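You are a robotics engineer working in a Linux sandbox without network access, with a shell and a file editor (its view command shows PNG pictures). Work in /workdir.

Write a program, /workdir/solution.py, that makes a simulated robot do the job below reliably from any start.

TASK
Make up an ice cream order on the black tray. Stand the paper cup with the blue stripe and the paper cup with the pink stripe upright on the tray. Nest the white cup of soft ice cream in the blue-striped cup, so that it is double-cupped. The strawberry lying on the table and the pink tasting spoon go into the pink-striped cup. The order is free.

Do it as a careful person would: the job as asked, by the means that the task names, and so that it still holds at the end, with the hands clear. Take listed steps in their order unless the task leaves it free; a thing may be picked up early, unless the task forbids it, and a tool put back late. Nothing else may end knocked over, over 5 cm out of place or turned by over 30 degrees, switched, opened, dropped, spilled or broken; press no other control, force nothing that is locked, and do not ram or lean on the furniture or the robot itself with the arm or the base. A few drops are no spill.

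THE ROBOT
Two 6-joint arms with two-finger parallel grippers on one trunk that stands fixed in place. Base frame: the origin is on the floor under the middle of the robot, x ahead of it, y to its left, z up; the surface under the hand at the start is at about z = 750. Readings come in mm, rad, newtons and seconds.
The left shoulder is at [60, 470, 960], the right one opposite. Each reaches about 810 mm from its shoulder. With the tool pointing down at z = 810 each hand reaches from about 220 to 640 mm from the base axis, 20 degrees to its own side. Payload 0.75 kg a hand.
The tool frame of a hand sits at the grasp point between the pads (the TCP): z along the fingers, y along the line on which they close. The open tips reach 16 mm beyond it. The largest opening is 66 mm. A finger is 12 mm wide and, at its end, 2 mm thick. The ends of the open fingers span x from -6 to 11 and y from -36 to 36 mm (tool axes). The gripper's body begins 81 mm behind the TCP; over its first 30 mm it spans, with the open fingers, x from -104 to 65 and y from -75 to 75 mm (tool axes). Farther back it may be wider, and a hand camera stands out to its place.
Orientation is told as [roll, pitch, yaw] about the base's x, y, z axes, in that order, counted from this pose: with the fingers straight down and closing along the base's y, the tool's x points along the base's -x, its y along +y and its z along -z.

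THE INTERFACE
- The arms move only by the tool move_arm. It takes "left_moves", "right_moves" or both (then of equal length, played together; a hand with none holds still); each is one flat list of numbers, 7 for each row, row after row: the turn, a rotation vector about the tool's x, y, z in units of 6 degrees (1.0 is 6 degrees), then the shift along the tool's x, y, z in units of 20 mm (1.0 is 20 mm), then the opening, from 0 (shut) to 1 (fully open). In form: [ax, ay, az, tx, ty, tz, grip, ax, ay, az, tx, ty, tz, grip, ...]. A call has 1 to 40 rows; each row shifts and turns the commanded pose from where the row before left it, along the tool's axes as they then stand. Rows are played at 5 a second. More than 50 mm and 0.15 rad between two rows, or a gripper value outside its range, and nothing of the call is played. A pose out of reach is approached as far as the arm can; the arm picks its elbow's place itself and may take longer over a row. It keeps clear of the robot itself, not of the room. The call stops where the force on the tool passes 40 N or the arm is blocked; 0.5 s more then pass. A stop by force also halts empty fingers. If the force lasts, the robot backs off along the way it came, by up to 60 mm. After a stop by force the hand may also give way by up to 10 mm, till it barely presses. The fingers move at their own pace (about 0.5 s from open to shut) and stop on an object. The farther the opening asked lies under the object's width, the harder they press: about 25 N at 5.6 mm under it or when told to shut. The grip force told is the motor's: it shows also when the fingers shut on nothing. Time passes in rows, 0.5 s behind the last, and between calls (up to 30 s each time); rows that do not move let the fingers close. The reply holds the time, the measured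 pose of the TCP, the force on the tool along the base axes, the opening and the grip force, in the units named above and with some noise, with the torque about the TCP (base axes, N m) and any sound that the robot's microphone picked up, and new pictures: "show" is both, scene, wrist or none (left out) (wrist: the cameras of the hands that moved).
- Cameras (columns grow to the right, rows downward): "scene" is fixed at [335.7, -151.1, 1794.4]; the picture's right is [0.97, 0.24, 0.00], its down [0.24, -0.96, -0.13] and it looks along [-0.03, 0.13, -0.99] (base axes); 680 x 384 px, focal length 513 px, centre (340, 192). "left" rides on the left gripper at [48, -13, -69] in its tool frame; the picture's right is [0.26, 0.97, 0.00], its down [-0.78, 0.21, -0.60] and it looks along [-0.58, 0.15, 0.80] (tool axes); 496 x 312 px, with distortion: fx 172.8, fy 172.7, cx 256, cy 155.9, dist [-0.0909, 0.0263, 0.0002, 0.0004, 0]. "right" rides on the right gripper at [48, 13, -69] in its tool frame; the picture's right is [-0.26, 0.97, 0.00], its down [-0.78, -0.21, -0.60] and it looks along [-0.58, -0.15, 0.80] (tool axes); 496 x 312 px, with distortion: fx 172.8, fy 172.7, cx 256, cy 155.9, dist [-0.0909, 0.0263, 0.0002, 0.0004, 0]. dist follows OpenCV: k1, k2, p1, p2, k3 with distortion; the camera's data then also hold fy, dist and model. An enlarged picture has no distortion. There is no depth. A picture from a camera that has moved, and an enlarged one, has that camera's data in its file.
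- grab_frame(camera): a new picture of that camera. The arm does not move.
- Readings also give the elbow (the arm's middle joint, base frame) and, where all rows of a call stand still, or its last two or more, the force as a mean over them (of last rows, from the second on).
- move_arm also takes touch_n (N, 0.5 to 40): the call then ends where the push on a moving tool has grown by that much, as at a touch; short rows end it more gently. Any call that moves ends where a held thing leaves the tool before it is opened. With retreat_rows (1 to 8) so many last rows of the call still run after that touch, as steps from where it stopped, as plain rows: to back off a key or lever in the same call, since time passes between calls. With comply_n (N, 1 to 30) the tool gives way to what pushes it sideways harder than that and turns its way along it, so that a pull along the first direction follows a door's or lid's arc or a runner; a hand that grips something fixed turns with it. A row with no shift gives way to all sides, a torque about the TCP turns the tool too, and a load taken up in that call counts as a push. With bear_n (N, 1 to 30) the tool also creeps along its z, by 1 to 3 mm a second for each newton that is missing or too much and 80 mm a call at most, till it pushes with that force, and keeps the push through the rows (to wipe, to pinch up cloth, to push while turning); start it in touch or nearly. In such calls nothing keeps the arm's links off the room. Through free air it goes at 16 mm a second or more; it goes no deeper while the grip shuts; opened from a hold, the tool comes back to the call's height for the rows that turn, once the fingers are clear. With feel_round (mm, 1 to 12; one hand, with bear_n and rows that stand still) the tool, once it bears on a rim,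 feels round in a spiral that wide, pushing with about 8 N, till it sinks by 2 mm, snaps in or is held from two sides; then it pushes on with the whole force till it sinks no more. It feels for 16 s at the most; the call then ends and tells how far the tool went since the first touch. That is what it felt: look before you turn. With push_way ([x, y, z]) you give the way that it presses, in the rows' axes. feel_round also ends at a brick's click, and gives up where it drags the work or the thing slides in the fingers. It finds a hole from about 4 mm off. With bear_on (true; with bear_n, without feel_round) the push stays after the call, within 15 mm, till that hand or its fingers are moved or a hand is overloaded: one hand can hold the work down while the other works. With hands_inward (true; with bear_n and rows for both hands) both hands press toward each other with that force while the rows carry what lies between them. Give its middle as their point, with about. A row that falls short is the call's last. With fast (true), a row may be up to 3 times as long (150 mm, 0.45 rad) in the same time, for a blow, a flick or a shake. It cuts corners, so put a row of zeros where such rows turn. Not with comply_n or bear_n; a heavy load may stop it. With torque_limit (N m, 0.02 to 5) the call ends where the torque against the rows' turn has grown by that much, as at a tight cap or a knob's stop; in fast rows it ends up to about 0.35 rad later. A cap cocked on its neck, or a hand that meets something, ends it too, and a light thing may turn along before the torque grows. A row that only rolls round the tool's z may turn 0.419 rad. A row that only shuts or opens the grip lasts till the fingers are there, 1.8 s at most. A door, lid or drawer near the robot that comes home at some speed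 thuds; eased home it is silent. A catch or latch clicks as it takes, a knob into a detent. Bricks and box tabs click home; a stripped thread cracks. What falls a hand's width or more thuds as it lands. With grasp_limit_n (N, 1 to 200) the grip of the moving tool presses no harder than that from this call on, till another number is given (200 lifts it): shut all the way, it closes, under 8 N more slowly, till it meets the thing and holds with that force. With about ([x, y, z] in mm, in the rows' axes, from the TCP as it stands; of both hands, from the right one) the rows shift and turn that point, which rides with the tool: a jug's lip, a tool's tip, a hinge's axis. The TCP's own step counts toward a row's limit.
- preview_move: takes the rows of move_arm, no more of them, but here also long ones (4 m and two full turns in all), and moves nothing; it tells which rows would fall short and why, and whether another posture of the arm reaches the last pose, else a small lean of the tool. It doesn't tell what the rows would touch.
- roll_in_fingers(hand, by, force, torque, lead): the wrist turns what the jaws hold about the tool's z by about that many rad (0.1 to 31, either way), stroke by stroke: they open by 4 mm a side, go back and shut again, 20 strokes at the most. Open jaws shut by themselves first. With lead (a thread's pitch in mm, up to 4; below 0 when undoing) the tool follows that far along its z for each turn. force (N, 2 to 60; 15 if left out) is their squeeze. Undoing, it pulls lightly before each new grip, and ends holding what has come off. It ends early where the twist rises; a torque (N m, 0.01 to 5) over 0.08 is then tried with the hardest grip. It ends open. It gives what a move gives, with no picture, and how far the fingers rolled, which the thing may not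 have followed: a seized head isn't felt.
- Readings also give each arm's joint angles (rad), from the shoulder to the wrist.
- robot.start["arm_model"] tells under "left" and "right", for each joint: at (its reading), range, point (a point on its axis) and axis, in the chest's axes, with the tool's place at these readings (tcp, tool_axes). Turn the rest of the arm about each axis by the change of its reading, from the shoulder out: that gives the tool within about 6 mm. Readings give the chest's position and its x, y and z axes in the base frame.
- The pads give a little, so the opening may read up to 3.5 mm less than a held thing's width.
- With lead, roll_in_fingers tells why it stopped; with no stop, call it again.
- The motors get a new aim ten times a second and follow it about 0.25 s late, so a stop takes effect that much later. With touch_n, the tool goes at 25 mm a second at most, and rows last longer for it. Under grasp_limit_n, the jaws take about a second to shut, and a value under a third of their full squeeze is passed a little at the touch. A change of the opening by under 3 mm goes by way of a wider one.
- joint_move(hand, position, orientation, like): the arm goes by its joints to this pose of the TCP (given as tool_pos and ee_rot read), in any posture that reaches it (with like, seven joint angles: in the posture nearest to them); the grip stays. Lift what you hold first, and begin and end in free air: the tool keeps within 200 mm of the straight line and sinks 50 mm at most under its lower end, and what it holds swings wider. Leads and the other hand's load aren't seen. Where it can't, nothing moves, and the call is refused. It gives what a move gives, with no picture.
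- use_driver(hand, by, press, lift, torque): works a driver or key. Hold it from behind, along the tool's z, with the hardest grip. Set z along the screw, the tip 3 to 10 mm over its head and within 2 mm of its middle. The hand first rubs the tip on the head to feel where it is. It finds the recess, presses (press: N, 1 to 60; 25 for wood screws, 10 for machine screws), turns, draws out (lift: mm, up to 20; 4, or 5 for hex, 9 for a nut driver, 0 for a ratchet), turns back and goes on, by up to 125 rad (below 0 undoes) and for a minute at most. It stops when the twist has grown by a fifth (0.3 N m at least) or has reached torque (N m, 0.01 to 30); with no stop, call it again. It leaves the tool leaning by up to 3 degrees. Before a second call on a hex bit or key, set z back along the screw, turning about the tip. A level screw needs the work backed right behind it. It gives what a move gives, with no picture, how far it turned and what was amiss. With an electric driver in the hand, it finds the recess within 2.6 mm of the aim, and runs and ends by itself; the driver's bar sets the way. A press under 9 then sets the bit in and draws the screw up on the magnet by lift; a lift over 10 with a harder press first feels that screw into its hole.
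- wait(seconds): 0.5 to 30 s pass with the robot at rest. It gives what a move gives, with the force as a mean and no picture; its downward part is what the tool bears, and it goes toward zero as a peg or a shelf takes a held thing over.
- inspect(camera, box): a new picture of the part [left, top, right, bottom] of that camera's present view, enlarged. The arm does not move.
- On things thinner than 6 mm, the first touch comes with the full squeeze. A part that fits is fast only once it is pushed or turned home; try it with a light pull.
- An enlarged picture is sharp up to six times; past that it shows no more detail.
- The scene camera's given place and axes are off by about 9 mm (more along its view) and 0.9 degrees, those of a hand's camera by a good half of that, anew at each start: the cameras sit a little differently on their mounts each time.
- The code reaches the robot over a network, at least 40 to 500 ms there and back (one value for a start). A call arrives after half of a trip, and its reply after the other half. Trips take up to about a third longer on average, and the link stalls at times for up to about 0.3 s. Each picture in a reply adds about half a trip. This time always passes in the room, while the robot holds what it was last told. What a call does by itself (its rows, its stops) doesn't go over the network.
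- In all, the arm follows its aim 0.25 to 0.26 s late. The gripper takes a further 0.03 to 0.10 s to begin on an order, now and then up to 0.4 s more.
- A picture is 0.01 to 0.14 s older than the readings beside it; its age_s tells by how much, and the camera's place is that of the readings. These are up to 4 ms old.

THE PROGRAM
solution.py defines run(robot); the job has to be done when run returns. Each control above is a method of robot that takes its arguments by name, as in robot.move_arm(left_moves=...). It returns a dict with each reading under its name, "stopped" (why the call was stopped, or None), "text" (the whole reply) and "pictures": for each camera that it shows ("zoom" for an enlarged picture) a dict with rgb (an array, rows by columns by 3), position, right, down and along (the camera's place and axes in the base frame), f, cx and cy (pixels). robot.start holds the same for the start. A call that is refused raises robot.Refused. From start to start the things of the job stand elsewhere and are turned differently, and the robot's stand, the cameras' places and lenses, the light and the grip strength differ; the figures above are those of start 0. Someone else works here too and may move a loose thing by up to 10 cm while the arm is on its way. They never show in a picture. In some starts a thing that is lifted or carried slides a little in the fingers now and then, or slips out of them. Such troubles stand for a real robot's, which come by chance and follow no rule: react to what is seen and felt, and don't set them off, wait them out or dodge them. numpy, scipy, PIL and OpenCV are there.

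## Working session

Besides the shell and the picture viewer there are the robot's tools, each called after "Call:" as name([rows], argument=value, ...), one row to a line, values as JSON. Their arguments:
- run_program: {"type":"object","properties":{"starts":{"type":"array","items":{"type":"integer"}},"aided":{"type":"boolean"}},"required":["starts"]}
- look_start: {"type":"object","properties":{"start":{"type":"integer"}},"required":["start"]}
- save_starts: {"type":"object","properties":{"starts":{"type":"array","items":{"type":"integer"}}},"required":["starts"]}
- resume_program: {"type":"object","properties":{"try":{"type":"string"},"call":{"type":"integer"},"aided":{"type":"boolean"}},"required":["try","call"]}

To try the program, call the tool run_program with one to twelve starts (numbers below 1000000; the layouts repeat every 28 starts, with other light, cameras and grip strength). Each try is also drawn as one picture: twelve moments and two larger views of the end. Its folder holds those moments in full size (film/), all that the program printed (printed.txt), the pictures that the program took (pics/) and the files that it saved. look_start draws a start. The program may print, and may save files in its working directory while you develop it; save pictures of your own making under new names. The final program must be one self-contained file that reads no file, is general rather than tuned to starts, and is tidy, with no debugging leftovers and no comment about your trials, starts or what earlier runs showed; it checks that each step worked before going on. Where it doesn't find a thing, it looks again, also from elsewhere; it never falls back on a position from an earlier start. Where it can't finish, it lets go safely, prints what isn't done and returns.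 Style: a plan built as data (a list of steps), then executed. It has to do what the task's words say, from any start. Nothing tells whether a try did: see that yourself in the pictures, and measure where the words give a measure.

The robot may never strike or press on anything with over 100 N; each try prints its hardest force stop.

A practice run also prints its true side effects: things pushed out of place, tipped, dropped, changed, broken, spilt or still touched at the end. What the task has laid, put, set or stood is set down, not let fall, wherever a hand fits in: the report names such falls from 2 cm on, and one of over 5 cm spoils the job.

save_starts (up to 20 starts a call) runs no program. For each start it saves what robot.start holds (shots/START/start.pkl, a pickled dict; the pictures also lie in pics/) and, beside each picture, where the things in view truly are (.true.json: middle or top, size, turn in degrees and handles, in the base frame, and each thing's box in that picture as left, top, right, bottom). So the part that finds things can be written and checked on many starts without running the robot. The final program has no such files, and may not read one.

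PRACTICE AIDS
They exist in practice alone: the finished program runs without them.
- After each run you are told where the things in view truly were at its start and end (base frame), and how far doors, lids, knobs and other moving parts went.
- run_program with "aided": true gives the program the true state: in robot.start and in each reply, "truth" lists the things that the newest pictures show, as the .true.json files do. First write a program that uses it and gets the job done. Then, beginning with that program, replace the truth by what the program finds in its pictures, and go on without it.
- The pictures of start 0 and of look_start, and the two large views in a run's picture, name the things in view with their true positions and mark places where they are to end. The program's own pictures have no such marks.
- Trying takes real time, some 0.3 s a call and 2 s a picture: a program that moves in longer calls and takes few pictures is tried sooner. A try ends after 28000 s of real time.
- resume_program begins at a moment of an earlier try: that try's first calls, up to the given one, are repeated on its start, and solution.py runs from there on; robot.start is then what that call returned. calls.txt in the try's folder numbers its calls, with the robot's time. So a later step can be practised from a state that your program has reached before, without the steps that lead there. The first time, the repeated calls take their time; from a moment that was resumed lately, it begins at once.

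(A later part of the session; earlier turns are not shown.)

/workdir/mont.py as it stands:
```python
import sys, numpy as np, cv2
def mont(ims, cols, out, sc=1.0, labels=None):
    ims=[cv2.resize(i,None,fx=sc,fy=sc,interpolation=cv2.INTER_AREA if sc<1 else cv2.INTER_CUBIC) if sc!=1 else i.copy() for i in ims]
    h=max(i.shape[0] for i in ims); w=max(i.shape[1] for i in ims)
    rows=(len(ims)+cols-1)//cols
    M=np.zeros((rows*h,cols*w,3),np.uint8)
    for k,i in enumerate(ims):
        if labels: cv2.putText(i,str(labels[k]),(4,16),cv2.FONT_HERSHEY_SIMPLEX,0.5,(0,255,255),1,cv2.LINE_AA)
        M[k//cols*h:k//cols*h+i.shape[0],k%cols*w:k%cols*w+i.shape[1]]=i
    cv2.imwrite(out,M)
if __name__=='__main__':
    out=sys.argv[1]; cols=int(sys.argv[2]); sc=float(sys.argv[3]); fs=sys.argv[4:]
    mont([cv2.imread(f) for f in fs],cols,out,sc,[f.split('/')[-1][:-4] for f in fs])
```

```bash
cd /workdir; wc -l src/*; cat mk.sh; cat ed.py; cat load.py
```

```text
    79 src/a_cam.py
    77 src/b_level.py
    46 src/c_mount.py
    87 src/d_kin.py
   249 src/e_arm.py
   328 src/f_see.py
   463 src/g_things.py
   289 src/h_plan.py
   296 src/i_work.py
  1914 total
#!/bin/bash
# mk.sh [dev]: builds solution.py from src
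cd /workdir
python3 - "$@" <<'P'
import glob,sys
s='\n\n\n'.join(open(f).read().strip('\n') for f in sorted(glob.glob('src/[a-y]_*.py')))+'\n'
for x in sys.argv[1:]: s+=open(x+'.py').read()
open('solution.py','w').write(s); compile(s,'solution.py','exec'); print(len(s.split('\n')),'lines')
P
def sub(p, a, b, new):
    s=open(p).read(); i=s.index(a); j=s.index(b,i) if b else len(s); open(p,'w').write(s[:i]+new+s[j:])
def rep(p, old, new):
    s=open(p).read(); assert s.count(old)==1,(p,old,s.count(old)); open(p,'w').write(s.replace(old,new))
a,b,c,d,e,f,g,h,w=['/workdir/src/'+n+'.py' for n in 'a_cam b_level c_mount d_kin e_arm f_see g_things h_plan i_work'.split()]
import glob,pickle,json,sys,time
for f in sorted(glob.glob('/workdir/src/[a-y]_*.py')): exec(compile(open(f).read(),f,'exec'))
from mont import mont
np.set_printoptions(precision=1, suppress=True, linewidth=200)
def V(d):
    v=View.__new__(View); v.__dict__=dict(d['view']); v.tints=None; return v
def draw(v,im,lines,sc,col=(0,0,255)):
    for c,p in lines:
        for uv in v.pixels(c):
            for q in uv: cv2.circle(im,tuple(((q+.5)*sc*16-8).round().astype(int)),16,col,-1,cv2.LINE_AA,4)
```

```bash
cd /workdir; cat src/a_cam.py src/b_level.py src/c_mount.py src/d_kin.py src/e_arm.py
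```

```text
import copy
import re
from collections import Counter, defaultdict, namedtuple

import cv2
import numpy as np
from scipy import ndimage
from scipy.optimize import least_squares
from scipy.spatial.transform import Rotation

TABLE = 750.0


def turn(rotvec):
    return Rotation.from_rotvec(np.reshape(rotvec, (-1, 3))).as_matrix().reshape(np.shape(rotvec) + (3,))


class View:
    """A picture with its camera. The columns of `axes` are right, down and along."""

    def __init__(self, picture):
        self.rgb = np.ascontiguousarray(picture["rgb"], np.uint8)
        self.place = np.array(picture["position"], float)
        u, _, vt = np.linalg.svd(np.column_stack([picture[k] for k in ("right", "down", "along")]))
        self.axes = u @ vt
        self.matrix = np.array([[picture["f"], 0, picture["cx"] - 0.5],
                                [0, picture.get("fy", picture["f"]), picture["cy"] - 0.5], [0, 0, 1.0]])
        self.dist = np.array(picture.get("dist", np.zeros(5)), float)
        self.usable, self.tints = np.ones(self.rgb.shape[:2], np.uint8), None

    def pixels_of_local(self, local):
        depth = np.maximum(local[..., 2], 1e-3)
        x, y = np.clip(local[..., 0] / depth, -3, 3), np.clip(local[..., 1] / depth, -3, 3)
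        k1, k2, p1, p2, k3 = self.dist
        r = x * x + y * y
        s = 1 + r * (k1 + r * (k2 + r * k3))
        x, y = x * s + 2 * p1 * x * y + p2 * (r + 2 * x * x), y * s + p1 * (r + 2 * y * y) + 2 * p2 * x * y
        return np.stack([x * self.matrix[0, 0] + self.matrix[0, 2], y * self.matrix[1, 1] + self.matrix[1, 2]], -1)

    def pixels(self, points):
        return self.pixels_of_local((np.asarray(points, float) - self.place) @ self.axes)

    def local_rays(self, pixels):
        flat = cv2.undistortPointsIter(np.asarray(pixels, float).reshape(-1, 1, 2), self.matrix, self.dist, None, None,
                                       (cv2.TERM_CRITERIA_COUNT, 30, 0)).reshape(-1, 2)
        return np.column_stack([flat, np.ones(len(flat))])

    def on_plane(self, pixels, z):
        rays = self.local_rays(pixels) @ self.axes.T
        return self.place + rays * ((z - self.place[2]) / np.minimum(rays[:, 2], -1e-3))[:, None]

    def sample(self, image, points):
        """The image's values at a 2-D array of points, and which of them it really shows."""
        uv = self.pixels(points).astype(np.float32)
        seen = cv2.remap(self.usable, uv[..., 0], uv[..., 1], cv2.INTER_NEAREST) > 0
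        return cv2.remap(image, uv[..., 0], uv[..., 1], cv2.INTER_LINEAR, borderMode=cv2.BORDER_REPLICATE), seen

    def silhouette(self, local):
        """A mask of the pixels that a convex body covers, given its corners in the camera's own axes."""
        mask = np.zeros_like(self.usable)
        local = local[local[:, 2] > 5]
        if len(local):
            cv2.fillConvexPoly(mask, cv2.convexHull(np.round(self.pixels_of_local(local)).astype(np.int32)), 1)
        return mask > 0

    def covered_by(self, points):
        return self.silhouette((points - self.place) @ self.axes)

    def grain(self, points):
        """Millimetres of a level surface that one pixel spans at these points, the longer way."""
        offset = points - self.place
        distance = np.linalg.norm(offset, axis=-1)
        along = np.maximum(offset @ self.axes[:, 2], 1e-3)
        return along / self.matrix[0, 0] * distance / np.maximum(-offset[..., 2], 1e-3)


def level_grid(low, high, z, step=1.0):
    x, y = np.meshgrid(np.arange(low[0], high[0], step), np.arange(low[1], high[1], step))
    return np.stack([x, y, np.full_like(x, z)], -1)
STRIPE_PITCH = 40.4


def stripe_slip(x):
    """A distance across the cloth's stripes, less the whole stripes in it."""
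    return (x + STRIPE_PITCH / 2) % STRIPE_PITCH - STRIPE_PITCH / 2


def brightness(view):
    return np.log(view.rgb.astype(np.float32).mean(2) + 15)


def stripe_marks(view, middle, reach):
    """Pixels on the middle lines of the cloth's dark stripes, which run roughly along y."""
    grid = level_grid(middle - reach, middle + reach, TABLE)
    image, seen = view.sample(brightness(view), grid)
    seen = cv2.erode((seen & (view.grain(grid) < 5)).astype(np.uint8), np.ones((9, 27), np.uint8)) > 0
    image = cv2.blur(cv2.morphologyEx(image, cv2.MORPH_OPEN, np.ones((9, 1), np.uint8)), (1, 7))
    wide_only = cv2.morphologyEx(image, cv2.MORPH_CLOSE, np.ones((1, 5), np.uint8))
    flank = cv2.blur(image, (5, 1))
    left, right = np.roll(flank, 10, 1), np.roll(flank, -10, 1)
    depth = np.minimum(left, right) - wide_only
    ridge = cv2.GaussianBlur(image, (0, 0), 6, sigmaY=0.1) - cv2.GaussianBlur(image, (0, 0), 3, sigmaY=0.1)
    before, after = np.roll(ridge, 1, 1), np.roll(ridge, -1, 1)
    found = seen & (ridge > before) & (ridge >= after) & (depth > 0.12) & (np.abs(left - right) < depth)
    found &= ridge > 0.7 * cv2.dilate(ridge * seen, np.ones((1, 51), np.uint8))
    rows, cols = np.nonzero(found)
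    spacing = np.clip(3 * view.grain(grid[rows, cols]), 3, 12).astype(int)
    rows, cols = rows[rows % spacing == 0], cols[rows % spacing == 0]
    a, b, c = before[rows, cols], ridge[rows, cols], after[rows, cols]
    points = grid[rows, cols]
    points[:, 0] += 0.5 * (a - c) / (a - 2 * b + c)
    return view.pixels(points)


def level_by_stripes(view, middle, reach, turn_doubt, height_doubt):
    """Corrects the view's axes and height so that the cloth's stripes come out parallel and evenly spaced.
    Returns the stripes' x offset, or None (and changes nothing) where too few stripes are seen."""
    marks = stripe_marks(view, middle, reach)
    if len(marks) < 60:
        return None
    rays, next_u, next_v = (view.local_rays(marks + d) @ view.axes.T for d in ((0, 0), (1, 0), (0, 1)))
    height = view.place[2] - TABLE

    def across(rays, rotations, rises):
        turned = rays @ np.swapaxes(rotations, -1, -2)
        return view.place[0] + turned[..., 0] * (height + rises) / np.maximum(-turned[..., 2], 0.02)

    here = across(rays, np.eye(3), 0)
    per_pixel = np.hypot(across(next_u, np.eye(3), 0) - here, across(next_v, np.eye(3), 0) - here)
    near = np.argsort(per_pixel)[:int(0.6 * len(marks))]
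    near = near[::max(1, len(near) // 250)]
    steps = np.linspace(-2, 2, 9)
    guesses = np.stack(np.meshgrid(steps, steps, steps, steps[::2]), -1).reshape(-1, 4)
    doubt = np.array([turn_doubt] * 3 + [height_doubt])
    scaled = guesses * doubt
    waves = np.exp(2j * np.pi / STRIPE_PITCH * across(rays[near], turn(scaled[:, :3]), scaled[:, 3:])).mean(1)

    def misfit(x, chosen):
        off = stripe_slip(across(rays[chosen], turn(x[:3] * turn_doubt), x[3] * height_doubt) - x[4])
        return np.concatenate([off / (0.5 * per_pixel[chosen] + 0.2), 2 * x[:4]])

    best = None
    for k in [len(guesses) // 2, *np.argsort(0.004 * (guesses ** 2).sum(1) - np.abs(waves))[:3]]:
        x = np.append(guesses[k], np.angle(waves[k]) * STRIPE_PITCH / (2 * np.pi))
        for chosen, width in ((near, 2), (slice(None), 2), (slice(None), 1)):
            fit = least_squares(misfit, x, args=(chosen,), loss="cauchy", f_scale=width, max_nfev=25,
                                bounds=([-3.5] * 4 + [-np.inf], [3.5] * 4 + [np.inf]))
            x = fit.x
        if best is None or fit.cost < best.cost:
            best = fit
    good = np.abs(best.fun[:-4]) < 2
    if good.sum() < 50 or good.mean() < 0.7 or np.abs(best.x[:4]).max() > 3.4:
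        return None
    view.axes = turn(best.x[:3] * turn_doubt) @ view.axes
    view.place = view.place + [0, 0, best.x[3] * height_doubt]
    return stripe_slip(best.x[4])
# One finger's outline as the hand camera sees it (tool axes; y counts outward from the jaw's opening).
FINGER_OUTLINE = np.array([[-18.5, 4.5, -31.5], [-2.2, 0.2, 16.4], [7.5, 0.6, 16.4], [12.8, 12.1, -9.5]])


def read_at(image, pixels):
    return ndimage.map_coordinates(image, [pixels[..., 1], pixels[..., 0]], order=1, mode="nearest")


def fit_mount(view, image, place, axes, opening):
    """The hand camera's true place and axes in the tool frame, from the outline of the open fingers in
    `image`. `place` and `axes` are the nominal ones."""
    points, tangents, signs = [], [], []
    for sign in (-1, 1):
        corners = (FINGER_OUTLINE + [0, opening / 2, 0]) * [1, sign, 1]
        for a, b, count, skip in zip(corners, corners[1:], (16, 4, 12), (0.06, 0.25, 0.06)):
            points += list(a + np.linspace(skip, 1 - skip, count)[:, None] * (b - a))
            tangents += [(b - a) / np.linalg.norm(b - a)] * count
            signs += [[sign]] * count
    points, tangents, signs = np.array(points), np.array(tangents), np.array(signs)

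    def outline(place, axes):
        at = view.pixels_of_local((points - place) @ axes)
        way = view.pixels_of_local((points + 0.1 * tangents - place) @ axes) - at
        return at, way[..., ::-1] * [1, -1] * signs / np.linalg.norm(way, axis=-1, keepdims=True)

    image = np.clip(image / np.percentile(image, 80), 0.3, 0.65).astype(np.float32)
    image, soft = (cv2.GaussianBlur(image, (0, 0), blur) for blur in (0.7, 1.6))
    sideways = np.arange(-10, 10.1)
    shifts = np.stack(np.meshgrid(sideways, sideways, np.arange(-24, 28, 2)), -1).reshape(-1, 3) @ axes.T
    at, outward = outline(place + shifts[:, None], axes)
    contrast = read_at(soft, at + 3 * outward) - read_at(soft, at - 3 * outward)
    x = np.append(shifts[contrast.mean(1).argmax()], np.zeros(3))
    for width in (7, 5, 3):
        at, outward = outline(place + x[:3], turn(x[3:] / 150) @ axes)
        steps = np.arange(-width, width + 0.01, 0.25)
        slope = ndimage.gaussian_filter1d(read_at(image, at[:, None] + steps[:, None] * outward[:, None]), 2, order=1)
        peak = slope.argmax(1)
        clear = (peak > 0) & (peak < len(steps) - 1) & (slope.max(1) > 0.006)
        edge = at + steps[peak][:, None] * outward

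        def misfit(x):
            off = ((outline(place + x[:3], turn(x[3:] / 150) @ axes)[0] - edge) * outward).sum(1)
            return np.append(off[clear] / 0.6, x[3:])

        x = least_squares(misfit, x, loss="soft_l1").x
    return place + x[:3], turn(x[3:] / 150) @ axes
SIGN = {"left": -1.0, "right": 1.0}
SHOULDER = {"left": np.array([60.0, 470, 960]), "right": np.array([60.0, -470, 960])}
UPPER_ARM, UPPER_ARM_BEND, FOREARM, HAND = 305.9, 0.1974, 300.0, 200.0
TIP = 16.4
TIPS = np.array([2.6, 0, TIP])
UP = np.array([0, 0, 1.0])
POINTING_DOWN = np.diag([-1.0, 1, -1])


def about_z(angle):
    return turn(np.multiply.outer(angle, [0, 0, 1.0]))


def about_y(angle):
    return turn(np.multiply.outer(angle, [0, 1.0, 0]))


def tool_axes(heading, tilt, spin=0.0):
    """Tool axes with the fingers leaning `tilt` from straight down toward `heading`, spun about themselves."""
    return about_z(heading) @ about_y(-np.asarray(tilt)) @ about_z(spin) @ POINTING_DOWN


def forward(side, q, lean=np.eye(3)):
    """TCP and tool axes for joint angles (..., 6) of an arm whose foot is tilted by `lean`."""
    q, s = np.asarray(q, float), SIGN[side]
    base = lean @ about_z(s * q[..., 0])
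    forearm = base @ about_y(q[..., 1] + q[..., 2])
    axes = forearm @ about_z(s * q[..., 3]) @ about_y(q[..., 4]) @ about_z(s * q[..., 5])
    upper = base @ about_y(q[..., 1] + UPPER_ARM_BEND)
    return SHOULDER[side] + UPPER_ARM * upper[..., 2] + FOREARM * forearm[..., 2] + HAND * axes[..., 2], axes


def inverse(side, tcp, axes, lean=np.eye(3)):
    """Joint angles for tool poses (elbow up, wrist bent forward); NaN where out of reach."""
    s = SIGN[side]
    wrist = (tcp - HAND * axes[..., 2] - SHOULDER[side]) @ lean
    span = np.linalg.norm(wrist, axis=-1)
    near = np.clip(span, 20, UPPER_ARM + FOREARM - 0.01)
    heading = np.arctan2(wrist[..., 1], wrist[..., 0])
    line = np.arccos(wrist[..., 2] / span)
    upper = line - np.arccos((UPPER_ARM ** 2 + near ** 2 - FOREARM ** 2) / (2 * UPPER_ARM * near))
    fore = line + np.arccos((FOREARM ** 2 + near ** 2 - UPPER_ARM ** 2) / (2 * FOREARM * near))
    m = np.swapaxes(lean @ about_z(heading) @ about_y(fore), -1, -2) @ axes
    q = np.stack([s * heading, upper - UPPER_ARM_BEND, fore - upper + UPPER_ARM_BEND,
                  s * np.arctan2(m[..., 1, 2], m[..., 0, 2]), np.arccos(np.clip(m[..., 2, 2], -1, 1)),
                  s * np.arctan2(m[..., 2, 1], -m[..., 2, 0])], -1)
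    return np.where((span == near)[..., None], q, np.nan)


def stretch(q):
    """The distance from shoulder to wrist."""
    return np.sqrt(UPPER_ARM ** 2 + FOREARM ** 2 + 2 * UPPER_ARM * FOREARM * np.cos(q[..., 2] - UPPER_ARM_BEND))


def angle_between(a, b):
    return np.arccos(np.clip(((a * b).sum((-1, -2)) - 1) / 2, -1, 1))


def turning_onto(a, b):
    """The rotation vector that takes direction a to direction b."""
    axis = np.cross(a, b)
    sine = np.maximum(np.linalg.norm(axis, axis=-1, keepdims=True), 1e-9)
    return axis / sine * np.arctan2(sine, (a * b).sum(-1, keepdims=True))


def carried(points, tcp, axes):
    """Points of the tool frame at each of the poses."""
    return tcp[..., None, :] + points @ np.swapaxes(axes, -1, -2)


def finger_points(opening, backs=np.arange(0, 80, 11)):
    """Points round both fingers' cross-sections at these distances behind the tips, in the tool frame."""
    return np.array([[TIPS + [edge * min(4.8 + 0.385 * back, 30), sign * (opening / 2 + face), -back]
                      for back in backs for edge in (-1, 0, 1) for face in (0.085 * back, min(2 + 0.39 * back, 24))]
                     for sign in (-1, 1)])


def box_points(low, high):
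    sides = [np.linspace(a, b, int((b - a) / 30) + 2) for a, b in zip(low, high)]
    points = np.stack(np.meshgrid(*sides), -1).reshape(-1, 3)
    return points[((points == low) | (points == high)).any(1)]


# The gripper's rail, camera, motor housing and wrist, in the tool frame.
HAND_PARTS = [box_points((-30, -76, -108), (42, 76, -78)), box_points((42, -25, -95), (70, 25, -70)),
              box_points((-110, -35, -150), (-60, 35, -100)), box_points((-42, -36, -240), (42, 36, -105))]
HAND_BODY = np.vstack(HAND_PARTS)
FULLY_OPEN, LEAST_CHANGE, SAFE_SQUEEZE = 66.0, 3.0, 13.5


class Trouble(Exception):
    """A step did not go as planned."""


class ForceStop(Trouble):
    """The robot ended a move for the force that it read."""


class Arm:
    """One arm. Poses given to it and told by it are true ones: the joints' hidden offsets and the shift
    and lean of its foot are learnt from the hand camera, and the friction from how far each joint trails its
    command. `width` is the opening that the jaws are told, and `free_width` the one that lets go of what they are at."""

    def __init__(self, robot, side):
        self.robot, self.side = robot, side
        self.read(robot.start)
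        self.command, self.width, self.free_width = None, FULLY_OPEN, FULLY_OPEN
        self.offsets, self.shift, self.lean, self.sightings = np.zeros(6), np.zeros(3), np.eye(3), []
        self.extra_lead, self.push = np.zeros((2, 6)), np.zeros(6)
        self.held = self.grip = None
        self.camera = View(robot.start["pictures"][side])
        tcp, axes = self.read_pose
        self.nominal_mount = self.mount = (self.camera.place - tcp) @ axes, axes.T @ self.camera.axes
        self.open_fingers = self.camera.rgb.mean(2)

    def read(self, reply):
        axes = Rotation.from_euler("xyz", reply[self.side + "_ee_rot"]).as_matrix() @ POINTING_DOWN
        self.read_pose = np.array(reply[self.side + "_tool_pos"], float), axes
        self.read_q = inverse(self.side, *self.read_pose)
        self.opening, self.squeeze = float(reply[self.side + "_opening"]), float(reply[self.side + "_gripper_force"])
        self.reply = reply

    @property
    def q(self):
        return self.read_q + self.offsets

    @property
    def pose(self):
        tcp, axes = forward(self.side, self.q, self.lean)
        return tcp + self.shift, axes

    def joints(self, tcp, axes):
        return inverse(self.side, tcp - self.shift, axes, self.lean)

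    def load(self):
        """The points of what the hand holds, in the tool frame."""
        return (self.held.body - self.grip.tcp) @ self.grip.axes if self.held else np.zeros((0, 3))

    def hand(self):
        """The points of the hand and what it holds, in the tool frame."""
        return np.vstack([HAND_BODY, *finger_points(self.opening), self.load()])

    def bodies(self):
        """Convex bodies that enclose the hand, what it holds and the arm's links."""
        tcp, axes = self.pose
        joints = [tcp - HAND * axes[:, 2], self.reply[self.side + "_elbow"], SHOULDER[self.side]]
        ball = box_points((-42, -42, -42), (42, 42, 42))
        hand = [*HAND_PARTS, np.vstack([*finger_points(self.opening), self.load()])]
        return [tcp + part @ axes.T for part in hand] + [np.vstack([a + ball, b + ball]) for a, b in zip(joints, joints[1:])]

    def lead(self, q):
        """How far each joint's command has to lead it, to lower (first row) or raise (second row) its angle."""
        forearm = np.sin(q[1] + q[2])
        weight = 25 * np.sin(q[1] + UPPER_ARM_BEND) + 20 * forearm
        return self.extra_lead + np.array([[-2.5, -12 - weight, -8 - 12 * forearm, -3, -5, -3],
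                                           [2.5, 4 - 0.2 * weight, 12 - 9 * forearm, 3, 5, 3]]) / 1000

    def jump(self, tcp, axes):
        """Goes to a pose by the joints, which also makes the commanded pose known."""
        q = self.joints(tcp, axes)
        push = self.lead(q).mean(0)
        command = forward(self.side, q - self.offsets + push)
        angles = Rotation.from_matrix(command[1] @ POINTING_DOWN).as_euler("xyz")
        for _ in range(3):
            try:
                self.read(self.robot.joint_move(hand=self.side, position=command[0].tolist(), orientation=angles.tolist(),
                                                like=np.insert(q, 2, 0).tolist()))
            except self.robot.Refused as refusal:
                raise Trouble(f"the {self.side} arm refused a move: {refusal}")
            self.command, self.push = self.read_pose if self.reply["stopped"] else command, push
            if "left the tool" not in (self.reply["stopped"] or ""):
                break

    def play(self, commands, resumes=5, **options):
        """Sends the arm through commanded poses, in as many rows and calls as that takes. Where a thing is
        reported as lost but has only slid in the fingers, the move goes on."""
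        rows, ends, (start, start_axes) = [], [], self.command
        for tcp, axes in commands:
            spin = Rotation.from_matrix(start_axes.T @ axes).as_rotvec()
            count = int(max(np.linalg.norm(tcp - start) / 48, np.linalg.norm(spin) / 0.145)) + 1
            for k in range(count):
                shift = (tcp - start) @ start_axes @ turn(spin * k / count) / count
                rows.append([*np.degrees(spin / count) / 6, *shift / 20, self.width / FULLY_OPEN])
            start, start_axes, ends = tcp, axes, ends + [len(rows)]
        self.command = start, start_axes
        for k in range(0, len(rows), 40):
            self.read(self.robot.move_arm(**{self.side + "_moves": np.ravel(rows[k:k + 40]).round(6).tolist()}, **options))
            why = self.reply["stopped"] or ("out of reach" in self.reply["text"] and "a pose was out of reach")
            if not why:
                continue
            reply = self.reply
            self.jump(*self.pose)
            if "left the tool" not in why:
                raise (ForceStop if "force" in why else Trouble)(f"the {self.side} arm stopped short: {why}")
            if self.held:
                if not (resumes and self.holds()):
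                    raise Trouble(f"the {self.held.name} slipped from the {self.side} hand")
                row = k + int(re.search(r"\d+|$", why).group() or 1)
                return self.play(commands[np.searchsorted(ends, row):], resumes - 1, **options)
            return reply
        return self.reply

    def holds(self):
        """Whether the thing is still in the fingers; it also notes how it sits there now."""
        grip = self.held.grip_now(self)
        self.grip = grip or self.grip
        return grip is not None

    def at_rest(self):
        """The command under which no joint creeps."""
        self.push = self.lead(self.q).mean(0)
        return forward(self.side, self.read_q + self.push)

    def follow(self, path, learn=True):
        """Plays a path of true joint angles, one row each, leading every joint by its friction."""
        commands, before, travel = [], self.q, np.zeros(6)
        for q in path:
            step, before, lead = q - before, q, self.lead(q)
            travel = np.where(step * travel < 0, step, travel + step)
            share = np.clip((np.abs(travel) - 0.001) / 0.004, 0, 1)
            self.push += share * (np.where(travel > 0, lead[1], lead[0]) - self.push)
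            commands.append(forward(self.side, q - self.offsets + self.push))
        start = self.read_q
        self.play(commands)
        if learn and stretch(self.q) < 560 and self.q[4] > 0.4:
            for j in np.nonzero((np.abs(travel) > 0.015) & (np.abs(self.read_q - start) > 0.008))[0]:
                self.extra_lead[int(travel[j] > 0), j] += 0.3 * np.clip(path[-1, j] - self.q[j], -0.008, 0.008)

    def line(self, tcp, axes, step, learn=True):
        """Moves straight, by `step` mm a row. Near full stretch the joints' friction alone may read as a
        force that stops the arm; there it goes on after a stop."""
        for tries_left in (2, 1, 0):
            start, start_axes = self.pose
            spin = Rotation.from_matrix(axes @ start_axes.T).as_rotvec()
            count = int(max(np.linalg.norm(tcp - start) / step, np.linalg.norm(spin) / 0.1)) + 1
            share = np.arange(1, count + 1)[:, None] / count
            path = self.joints(start + share * (tcp - start), turn(share * spin) @ start_axes)
            if np.isnan(path).any():
                raise Trouble(f"the {self.side} arm can't reach {np.round(tcp)}")
            try:
                return self.follow(path, learn)
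            except ForceStop:
                if not (tries_left and stretch(self.q) > 520):
                    raise

    def settle(self, tcp, axes, tolerance, tries):
        """Nudges the joints until the TCP is on the spot."""
        goal = self.joints(tcp, axes)
        for _ in range(tries):
            if np.isnan(goal).any() or np.linalg.norm(tcp - self.pose[0]) < tolerance:
                break
            miss, lead = goal - self.q, 0.8 * self.lead(goal) + 0.2 * self.lead(goal).mean(0)
            held = inverse(self.side, *self.command) - self.read_q
            needed = np.where(miss > 0, np.maximum(held, lead[1]), np.minimum(held, lead[0]))
            self.push = np.clip(np.where(np.abs(miss) > 0.0015, needed, held), lead[0] - 0.02, lead[1] + 0.02)
            if np.isnan(self.push).any():
                self.push = lead.mean(0)
            self.play([forward(self.side, goal - self.offsets + self.push)])

    def fingers(self, width, rows, **options):
        """Sets the jaws while the arm stands still."""
        self.play([self.at_rest()])
        self.width = width
        self.play([self.command] * rows, **options)

    def open_to(self, width):
        """The jaws ignore an order too near their present opening; then they shut a little first, less hard
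        than would crush a cup. Where they are wedged inside a cup, they ease off again."""
        for attempt in range(4):
            if abs(self.opening - width) < 1 and abs(self.width - width) < 1 and self.squeeze < 1.5:
                return
            if attempt and width + LEAST_CHANGE > FULLY_OPEN and abs(self.opening - width) < LEAST_CHANGE:
                self.fingers(self.opening - 6, 5, grasp_limit_n=SAFE_SQUEEZE)
            self.fingers(width, 5)
        if self.opening < width - 1:
            self.fingers(max(self.opening - LEAST_CHANGE - 0.5, 0), 3)
        if self.squeeze > 1.5:
            raise Trouble(f"the {self.side} hand doesn't open")

    def pinch_up(self, widths, force, least_width):
        """Shuts the fingers by stages while their tips bear lightly on the table, and lifts them off it.
        A thing that they catch thinner than it should be has rolled over, and they leave it there."""
        rest = self.at_rest()
        for self.width in widths:
            self.play([rest] * 5, bear_n=3, grasp_limit_n=force)
        if self.opening < least_width:
            self.width = widths[0]
            self.play([rest] * 3)
        self.play([(rest[0] + rise * UP, rest[1]) for rise in (10, 20, 30, 40)])
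        self.jump(*self.pose)

    def open_view(self, with_load=False):
        """The pixels of the hand camera that show the room, and with it what the fingers hold if so asked."""
        hidden = np.zeros_like(self.camera.usable)
        for body in [*finger_points(self.opening), *[self.load()] * (not with_load)]:
            hidden |= self.camera.silhouette((body - self.mount[0]) @ self.mount[1])
        return 1 - cv2.dilate(hidden, np.ones((7, 7), np.uint8))

    def view_of(self, picture, with_load=False):
        view, (tcp, axes) = View(picture), self.pose
        view.usable, view.place, view.axes = self.open_view(with_load), tcp + axes @ self.mount[0], axes @ self.mount[1]
        return view

    def snapshot(self):
        """A picture of what the hand holds."""
        return self.view_of(self.robot.grab_frame(camera=self.side)["pictures"][self.side], with_load=True)

    def look(self, stripe_offset):
        """A picture from the hand camera with its true pose; it also improves the joints' offsets."""
        picture = self.play([self.at_rest()], show="wrist")["pictures"][self.side]
        if self.opening > FULLY_OPEN - 1 and len(self.sightings) < 2:
            self.open_fingers = np.maximum(self.open_fingers, picture["rgb"].mean(2))
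            self.mount = fit_mount(View(picture), self.open_fingers, *self.nominal_mount, FULLY_OPEN)
        view = self.view_of(picture)
        doubt = (0.02, 3) if len(self.sightings) > 1 else (0.05, 7)
        seen = level_by_stripes(view, view.place[:2], 400, *doubt)
        if seen is not None and stripe_offset is not None:
            self.sightings.append((self.read_q, view.place + [stripe_slip(stripe_offset - seen), 0, 0], view.axes))
            self.calibrate()
        return self.view_of(picture)

    def calibrate(self):
        """Fits offsets, shift and lean to the hand camera's poses; the stripes tell all of a pose but its y."""
        q, places, cameras = (np.array(column) for column in zip(*self.sightings))
        axes = cameras @ self.mount[1].T
        tcps = places - axes @ self.mount[0]

        def misfit(x):
            tcp, model = forward(self.side, q + x[:6], turn([*x[8:], 0]))
            off = np.column_stack([(tcp - tcps)[:, ::2] + x[6:8], Rotation.from_matrix(
                model @ np.swapaxes(axes, 1, 2)).as_rotvec() / 0.004])
            return np.concatenate([1.5 * off.ravel(), x / [0.008, 0.008, 0.008, 0.05, 0.05, 0.05, 5, 2, 0.007, 0.007]])

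        start = np.concatenate([self.offsets, self.shift[::2], Rotation.from_matrix(self.lean).as_rotvec()[:2]])
        x = least_squares(misfit, start, loss="soft_l1", f_scale=1.5, x_scale="jac").x
        self.offsets, self.shift[::2], self.lean = x[:6], x[6:8], turn([*x[8:], 0])
```

```bash
cd /workdir; cat src/f_see.py
```

```text
CUP_HEIGHT, FOOT_RADIUS, WALL_SLOPE, RIM_RADIUS, BEAD = 72.2, 24.2, 0.15, 35.2, 1.2
NESTING, STRIPE_HEIGHT, LYING = 26.0, 48.0, 1.425
WORKSPACE = np.array([[170.0, -650], [850, 650]])
AROUND = np.linspace(0, 2 * np.pi, 24, endpoint=False)


def circle(radius, z, angles):
    return np.stack(np.broadcast_arrays(radius * np.cos(angles), radius * np.sin(angles), z), -1)


class Edges:
    """A view's edges at one blur, for matching outlines against them. An outline scores less where less
    than the share `enough` of it is in sight."""

    def __init__(self, view, blur, enough=0.75):
        self.view, self.blur, self.enough = view, blur, enough
        image = cv2.GaussianBlur(brightness(view), (0, 0), blur)
        slope = np.dstack([cv2.Sobel(image, -1, 1, 0), cv2.Sobel(image, -1, 0, 1)]) * blur / 8
        self.field = slope / np.sqrt((slope ** 2).sum(2, keepdims=True) + 0.02 ** 2)
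        red, blue = np.moveaxis(tints(view), -1, 0)
        self.glare = np.float32(view.rgb[..., 1] >= 248)
        self.cream = np.float32(np.clip((-blue - 0.06) / 0.06, 0, 1) * (red < 0.19) * (view.rgb.max(2) > 80) * (1 - self.glare))

    def match(self, lines):
        """How well the edges follow each of N outlines. Each line is (corners of shape (N, M, 3), kind): an
        "edge" of either sense, a bright "ridge", the border of something "dark" on its left, or "plain" paper."""
        total = length_in_all = length_seen = 0
        for corners, kind in lines:
            uv = self.view.pixels(corners).astype(np.float32)
            way, middle = np.diff(uv, axis=1), (uv[:, 1:] + uv[:, :-1]) / 2
            length = np.linalg.norm(way, axis=-1) + 1e-6
            left = way[..., ::-1] * np.float32([1, -1]) / length[..., None]
            if kind == "ridge":
                distance = np.linalg.norm(corners[:, :1] - self.view.place, axis=-1, keepdims=True)
                half = np.hypot(BEAD * self.view.matrix[0, 0] / distance, self.blur + 0.3).astype(np.float32)
                right_side, left_side = ((self.at(middle + s * half * left) * left).sum(-1) for s in (-1, 1))
                agreement = 0.7 * right_side * np.abs(right_side) - 0.3 * left_side * np.abs(left_side)
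            else:
                edge = self.at(middle)
                across = (edge * left).sum(-1)
                agreement = -across * np.abs(across) if kind == "dark" else 2 * (kind == "edge") * across ** 2 - (edge ** 2).sum(-1)
            seen = length * cv2.remap(self.view.usable, middle, None, cv2.INTER_NEAREST)
            total = total + (agreement * seen).sum(1)
            length_in_all, length_seen = length_in_all + length.sum(1), length_seen + seen.sum(1)
        return total / np.maximum(length_seen, self.enough * length_in_all)

    def at(self, pixels):
        return cv2.remap(self.field, pixels, None, cv2.INTER_LINEAR)


def cup_outline(view, feet, count, kind, attitudes=np.eye(3)):
    """The lines that cups with their feet at `feet` (N, 3) show to a view. Their kind is "empty", "full" of
    ice cream, or "double": with a full cup nested in them."""
    feet, top = feet[:, None], CUP_HEIGHT + NESTING * (kind == "double")
    offset = (view.place - feet) @ attitudes
    facing, away = np.arctan2(offset[..., 1], offset[..., 0]), np.linalg.norm(offset[..., :2], axis=-1)
    side = np.arccos(np.clip((FOOT_RADIUS + WALL_SLOPE * offset[..., 2]) / away, -1, 1))
    arc = np.clip(np.pi / 2 + (8 if kind == "empty" else 0.8) * (offset[..., 2] - top) / away, np.pi / 2, np.pi)
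    heights = np.linspace(0, 0.85 * CUP_HEIGHT, count // 4 + 1) * np.minimum(side, 1)
    lines = [(circle(RIM_RADIUS, top, facing + arc * np.linspace(-1, 1, count + 1)), "ridge"),
             (circle(FOOT_RADIUS, 0.0, facing + side * np.linspace(-1, 1, count // 4 + 1)), "edge"),
             *((circle(FOOT_RADIUS + WALL_SLOPE * heights, heights, facing + s * side), "edge") for s in (-1, 1))]
    if kind == "double":
        lines.append((circle(RIM_RADIUS, CUP_HEIGHT, facing + side * np.linspace(-1, 1, count // 2 + 1)), "ridge"))
    return [(feet + corners @ np.swapaxes(attitudes, -1, -2), sort) for corners, sort in lines]


def climb(score, start, steps, rounds=3):
    """The best parameters near `start` on ever finer grids, and their score."""
    grid = np.stack(np.meshgrid(*[np.arange(-3, 4) * step if step else [0] for step in steps]), -1).reshape(-1, len(steps))
    for k in range(rounds):
        scores = score(start + grid / 2.5 ** k)
        start = start + grid[scores.argmax()] / 2.5 ** k
    return start, scores.max()


def tints(view):
    """Per pixel, how much redder than green and how much bluer than green it is than the grey cloth."""
    if view.tints is None:
        image = np.log(cv2.GaussianBlur(view.rgb.astype(np.float32), (0, 0), 0.6) + 12)
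        tint = image[..., ::2] - image[..., 1:2]
        light = cv2.GaussianBlur(view.rgb.max(2), (0, 0), 1.5)
        cloth = level_grid((200, -650), (850, 650), TABLE, 6.0)
        values, seen = view.sample(np.dstack([tint, light.astype(np.float32)]), cloth)
        seen &= (values[..., 2] > 70) & (values[..., 2] < 245)
        weights = view.grain(cloth)[seen] ** -2.0
        chosen = np.searchsorted(np.cumsum(weights), np.linspace(0, 0.999, 1000) * weights.sum())
        view.tints = tint - (np.median(values[seen][chosen, :2], axis=0) if seen.any() else 0)
    return view.tints


def colour_mask(view, colour):
    red, blue = np.moveaxis(tints(view), -1, 0)
    light = view.rgb.max(2)
    return (view.usable > 0) & {
        "red": (red > 0.6) & (blue < 0.25 * red) & (blue > -0.3 * red),
        "pink": (red > 0.17) & (blue > 0.2 * red) & (blue < 0.9 * red) & (light > 60),
        "blue": (red < -0.15) & (blue > 0.1),
        "green": (red < -0.05) & (blue < -0.25)}[colour]


def share_of(view, image, points):
    """For each row of points (N, M, 3), the image's mean over those that the view shows."""
    values, seen = view.sample(image, points)
    return (values * seen).sum(1) / np.maximum(seen.sum(1), 0.6 * points.shape[1])


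def cup_score(edges, feet, kind, count, attitudes=np.eye(3)):
    """How well cups of a kind at these feet agree with a picture, in outline and filling."""
    lines, along = cup_outline(edges.view, feet, count, kind, attitudes), attitudes[..., None, :, 2]
    mouth = feet[:, None] + (CUP_HEIGHT + NESTING * (kind == "double")) * along
    rim = lines[0][0][:, ::count // 10] - mouth
    swirl = mouth + np.concatenate([0.72 * rim + 6 * along, 0.3 * rim[:, ::2] + 15 * along], 1)
    outline = edges.match(lines)
    creamy = share_of(edges.view, edges.cream, swirl) / np.maximum(1 - share_of(edges.view, edges.glare, swirl), 0.3)
    return outline - np.maximum(creamy - 0.25, 0) if kind == "empty" else (outline + 0.25) * np.minimum(creamy / 0.8, 1)


def fit_cup(edges, foot, kind, step, trust=0.0, attitude=np.eye(3)):
    """The foot near a guess at which a cup scores best, and the score. `trust` holds it to the guess."""
    near = np.linalg.norm(foot - edges.view.place) < 1.8 * edges.view.matrix[0, 0]
    return climb(lambda feet: cup_score(edges, feet, kind, 60, attitude) - (feet - foot) ** 2 @ [trust, trust, 0.002],
                 foot, [step, step, 0.8 * near])


def fit_held_cup(view, foot, attitude, pivot, kind):
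    """Foot, attitude and score of a cup that may have slid and swung in the fingers, whose tips are at `pivot`
    in its own frame and close along its y. An empty one is seen from above, which doesn't show a swing."""
    full = kind == "full"

    def posed(x):
        attitudes = attitude @ turn(np.insert(x[:, 3:], 2, 0, 1))
        return foot + (pivot + x[:, :3]) @ attitude.T - attitudes @ pivot, attitudes

    def improve(edges, start, steps):
        def score(x):
            feet, attitudes = posed(x)
            lines, middles = cup_outline(view, feet, 40, kind, attitudes), (feet + 40 * attitudes[..., 2])[:, None]
            inside = [(middles + (1 - 0.05 * edges.blur) * (corners - middles), "plain") for corners, _ in lines[1:]]
            return edges.match(lines) + 0.6 * full * edges.match(inside) - ((x / [50, 12, 50, 0.5, 1.2]) ** 2).sum(1)
        return climb(score, start, np.multiply(steps, [1, 1, 1, full, full]), 2)

    coarse, fine = Edges(view, 2.5, 0.5), Edges(view, 1.2, 0.5)
    starts = [np.zeros(5), *(improve(coarse, np.zeros(5), [3, 0, 3, *swing])[0] for swing in ((0, 0), (0.04, 0.1)))]
    x, _ = max((improve(fine, start, [0.8, 0, 0.8, 0, 0.02]) for start in starts), key=lambda fit: fit[1])
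    for steps in ([0.6, 0.6, 0, 0.015, 0], [0, 0.4, 0.5, 0.01, 0], [0.5, 0, 0.5, 0, 0.012]):
        x, score = improve(fine, x, steps)
    feet, attitudes = posed(x[None])
    return feet[0], attitudes[0], score


def find_cups(view, middle, reach, z, kind):
    """Upright cups of a kind that stand at height z within `reach` of `middle`: (foot, score) pairs, the
    best first."""
    grain = np.linalg.norm(np.append(middle, z + CUP_HEIGHT) - view.place) / view.matrix[0, 0]
    step = max(3.0, 1.5 * grain)
    grid = level_grid(np.maximum(middle - reach, WORKSPACE[0]), np.minimum(middle + reach, WORKSPACE[1]), z, step)
    coarse, fine = Edges(view, np.clip(0.55 * step / grain, 0.8, 2.5)), Edges(view, 0.9)
    scores = np.array([cup_score(coarse, row, kind, 20) for row in grid])
    peaks = np.argwhere((scores == ndimage.maximum_filter(scores, 5)) & (scores > 0.15))
    found = [fit_cup(fine, grid[peak], kind, step / 2) for peak in sorted(map(tuple, peaks), key=lambda peak: -scores[peak])[:16]]
    found.sort(key=lambda cup: -cup[1])
    return [cup for k, cup in enumerate(found) if all(np.linalg.norm(cup[0] - other[0]) > 60 for other in found[:k])]


def is_stripe(tint, colour):
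    red, blue = tint[..., 0], tint[..., 1]
    return (red > 0.2) & (blue > 0.15 * red) if colour == "pink" else (red < -0.17) & (blue > 0.1)


def find_fallen_cups(view, middle, reach, z, colour):
    """Cups that lie on their sides at height z within `reach` of `middle`, with a stripe of that colour or,
    without one, full of ice cream: (foot, yaw, score) triples, the best first."""
    grain = np.linalg.norm(np.append(middle, z + 40) - view.place) / view.matrix[0, 0]
    coarse, fine = Edges(view, np.clip(2.2 / grain, 0.9, 2.5)), Edges(view, 0.9)
    coloured = np.float32(is_stripe(tints(view), colour)) if colour else fine.cream
    rings = [(31.5, STRIPE_HEIGHT)] if colour else [(22.0, 80.0), (12.0, 92.0)]

    def posed(x):
        attitudes = about_z(x[:, 2]) @ about_y(LYING)
        return np.insert(x[:, :2] - rings[0][1] * attitudes[:, :2, 2], 2, z + FOOT_RADIUS, 1), attitudes

    def score(x, edges=fine, count=40):
        feet, attitudes = posed(x)
        lines, middles = cup_outline(view, feet, count, "empty" if colour else "full", attitudes), (feet + 30 * attitudes[..., 2])[:, None]
        inside = [(middles + share * (corners - middles), "plain") for corners, _ in lines[1:] for share in (0.75, 0.4)]
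        offset = (view.place - feet)[:, None] @ attitudes
        marks = np.hstack([circle(*ring, np.arctan2(offset[..., 1], offset[..., 0]) + np.linspace(-1, 1, 9)) for ring in rings])
        shown = share_of(view, coloured, feet[:, None] + marks @ np.swapaxes(attitudes, 1, 2))
        return (edges.match(lines) + 0.6 * edges.match(inside) + 0.25) * np.minimum(shown / 0.7, 1)

    grid = level_grid(np.maximum(middle - reach, WORKSPACE[0]), np.minimum(middle + reach, WORKSPACE[1]), z + 45, 4.0)
    values, seen = view.sample(coloured, grid)
    amount = cv2.GaussianBlur(values * (seen & (view.grain(grid) < 4.5)), (0, 0), 3)
    peaks = np.argwhere((amount == ndimage.maximum_filter(amount, 11)) & (amount > 0.08))
    around = np.stack(np.meshgrid(*[np.arange(-16, 17, 4.0)] * 2, np.radians(np.arange(0, 360, 8))), -1).reshape(-1, 3)
    found = []
    for peak in sorted(map(tuple, peaks), key=lambda peak: -amount[peak])[:6]:
        starts = around + grid[peak] * [1, 1, 0]
        x, best = max((climb(score, start, [1.2, 1.2, 0.03], 2) for start in starts[np.argsort(score(starts, coarse, 20))[-3:]]),
                      key=lambda fit: fit[1])
        found.append((posed(x[None])[0][0], x[2], best))
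    return sorted(found, key=lambda cup: -cup[2])


def stripe_colour(view, foot):
    """The colour of the stripe on a cup, "pink" or "blue"; None if it is neither or out of sight."""
    offset = view.place - foot
    if np.linalg.norm(offset[:2]) < 0.55 * (offset[2] - STRIPE_HEIGHT):
        return None
    facing = np.arctan2(offset[1], offset[0]) + np.linspace(-0.6, 0.6, 13)
    tint, seen = view.sample(tints(view), foot + circle(31.5, STRIPE_HEIGHT + np.array([[-3], [0], [3]]), facing))
    return next((colour for colour in ("pink", "blue") if (is_stripe(tint, colour) & seen).mean() > 0.4), None)


def area_in_cup(view, foot, colour):
    """Square millimetres of a colour that show in a cup's mouth."""
    mouth = foot + circle(29.0, CUP_HEIGHT, AROUND)
    count = (colour_mask(view, colour) & view.covered_by(mouth)).sum()
    return count * (np.linalg.norm(mouth.mean(0) - view.place) / view.matrix[0, 0]) ** 2


SPOON_LENGTHS = np.linspace(0, 108, 19)
SPOON_HALF_WIDTHS = np.interp(SPOON_LENGTHS, [0, 16, 36, 108], [5, 12, 3.5, 5]).astype(np.float32)


def fit_handle(view, foot):
    """Points along the upper half of the pink spoon that leans in a cup, counted from the cup's foot. None
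    if the view doesn't show the spoon."""
    def rings(*sizes):
        return view.covered_by(foot + np.vstack([circle(radius, z, AROUND) for radius, z in sizes]))

    mouth = RIM_RADIUS, CUP_HEIGHT
    shown = (view.usable > 0) & (rings(mouth) | ~rings((FOOT_RADIUS, 0.0), (RIM_RADIUS, CUP_HEIGHT - 12)))
    pink = colour_mask(view, "pink") & shown & rings(mouth, (58, 100.0), (45, 115.0))
    if pink.sum() * (np.linalg.norm(foot + CUP_HEIGHT * UP - view.place) / view.matrix[0, 0]) ** 2 < 40:
        return None
    bowls = np.vstack([circle(radius, 6.0, AROUND[::skip]) for radius, skip in ((7, 4), (15, 2), (23, 1))])
    ways = np.vstack([circle(radius, CUP_HEIGHT, np.radians(np.arange(0, 360, 8))) for radius in (32, 26)]) - bowls[:, None]
    ways /= np.linalg.norm(ways, axis=-1, keepdims=True)
    spoons = (bowls[:, None, None] + SPOON_LENGTHS[:, None] * ways[:, :, None]).reshape(-1, len(SPOON_LENGTHS), 3)
    uv = view.pixels(foot + spoons).astype(np.float32)
    grain = np.float32(np.abs((foot + spoons - view.place) @ view.axes[:, 2]) / view.matrix[0, 0])
    to_pink = cv2.remap(np.float32(ndimage.distance_transform_edt(~pink)), uv, None, cv2.INTER_LINEAR, borderValue=99) * grain
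    to_pink = np.minimum(to_pink, np.where(cv2.remap(np.uint8(shown), uv, None, cv2.INTER_NEAREST), 8, 2))
    pixels = np.float32(np.argwhere(pink)[::pink.sum() // 80 + 1, ::-1])
    to_spoon = np.linalg.norm(uv[:, :, None] - pixels, axis=-1) * grain[..., None] - SPOON_HALF_WIDTHS[:, None]
    costs = to_pink[:, 8:].mean(1) + np.clip(to_spoon.min(1), 0, 10).mean(1) - 0.03 * np.hypot(*spoons[:, -1, :2].T)
    return spoons[costs.argmin(), 9:]


def patches(mask):
    """The pixels of each patch of a mask, and of each group of patches that only narrow gaps part."""
    found = {}
    for gap in (2, 7):
        labels = ndimage.label(cv2.dilate(mask.astype(np.uint8), np.ones((gap, gap), np.uint8)), np.ones((3, 3)))[0] * mask
        for rows, cols in ndimage.value_indices(labels, ignore_value=0).values():
            found[rows[0], cols[0], len(rows)] = np.column_stack([cols, rows])
    return found.values()


def find_shapes(view, mask, model, height, floor_at, tolerance, stalk=None):
    """Fits the outline of a model that lies on the floor to each patch of the mask: (middle, yaw, misfit)
    triples, the best first. A misfit under 1 is a whole, clear sighting. `stalk` are green points of the model."""
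    green = cv2.dilate(colour_mask(view, "green").astype(np.float32), np.ones((3, 3), np.uint8))
    found = []
    for patch in patches(mask):
        pixels = cv2.convexHull(patch.astype(np.int32))[:, 0]
        middle = view.on_plane(pixels.mean(0), TABLE + height)[0]
        middle = view.on_plane(pixels.mean(0), floor_at(middle) + height)[0]
        distance = np.linalg.norm(middle - view.place)
        grain = distance / view.matrix[0, 0]
        inside = (WORKSPACE[0] < middle[:2]).all() and (middle[:2] < WORKSPACE[1]).all()
        if not (inside and 170 < len(patch) * grain ** 2 < 6000 and view.grain(middle) < 4.5):
            continue
        sight = (middle - view.place) / distance
        ways = circle(1, 0, AROUND)[:, :2] @ np.linalg.svd(sight[None])[2][1:]

        def extent(rays):
            return (distance * (rays @ ways.T) / (rays @ sight)[:, None]).max(0)

        def placed(points, x):
            return points @ about_z(x[2]).T + [x[0], x[1], middle[2]]

        def misfit(x):
            return np.append(extent(placed(model, x) - view.place) + x[3] * grain - seen, x[3])

        def doubt(fit):
            return fit.fun.std() - (0 if stalk is None else share_of(view, green, placed(stalk, fit.x)[None])[0])

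        seen = extent(view.local_rays(pixels) @ view.axes.T)
        fit = min((least_squares(misfit, [*middle[:2], yaw, 0], max_nfev=20) for yaw in AROUND[::4]), key=doubt)
        found.append((np.append(fit.x[:2], middle[2]), fit.x[2], fit.fun.std() / np.hypot(tolerance, 0.4 * grain)))
    return sorted(found, key=lambda shape: shape[2])


TRAY_SIZE, TRAY_RIM, TRAY_FLOOR = np.array([125.0, 80.0]), TABLE + 15, TABLE + 4
TRAY_ANGLES = np.linspace(0, 2 * np.pi, 65)
TRAY_OUTLINE = circle(1 / np.linalg.norm([np.cos(TRAY_ANGLES), np.sin(TRAY_ANGLES)], 14, axis=0), 0, TRAY_ANGLES) * [*TRAY_SIZE, 0]


def guess_tray(view):
    """Where the picture best shows a dark patch of the tray's size: x, y and the yaw of its long side."""
    grid = level_grid((200, -450), (950, 450), TRAY_RIM, 5.0)
    image, seen = view.sample(cv2.GaussianBlur(brightness(view), (0, 0), 0.8), grid)
    unstriped = cv2.morphologyEx(image, cv2.MORPH_CLOSE, np.ones((1, 5), np.uint8))
    dark = np.clip((np.percentile(image[seen] if seen.any() else image, 65) - unstriped - 0.3) / 0.2, -1, 1) * seen
    around = level_grid((-175, -175), (176, 176), 0, 5.0)
    yaws, responses = np.radians(np.arange(0, 180, 6)), []
    for yaw in yaws:
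        beyond = (np.abs(around @ about_z(yaw))[..., :2] - TRAY_SIZE).max(-1)
        inner, outer = (beyond < 0) & (beyond > -25), (beyond > 0) & (beyond < 25)
        responses.append(cv2.filter2D(dark, -1, (inner / inner.sum() - outer / outer.sum()).astype(np.float32)))
    k, *peak = np.unravel_index(np.argmax(responses), np.shape(responses))
    return np.append(grid[tuple(peak)][:2], yaws[k])


def fit_tray(view, pose):
    """The tray's x, y and yaw near a guess, and how well its rim matches there. A stripe of the cloth looks
    much like a rim, so the fit begins at several places."""
    def rim_match(blur):
        edges = Edges(view, blur, 0.5)
        return lambda x: edges.match([(TRAY_OUTLINE @ np.swapaxes(about_z(x[:, 2]), 1, 2)
                                       + np.insert(x[:, None, :2], 2, TRAY_RIM, -1), "dark")])

    coarse, fine = rim_match(2.0), rim_match(1.0)
    starts = [climb(coarse, pose + [x, y, 0], [3, 3, 0.025], 2)[0] for x in (0, -20, 20) for y in (0, -20, 20)]
    return max((climb(fine, start, [1, 1, 0.008], 2) for start in starts), key=lambda fit: fit[1])
```

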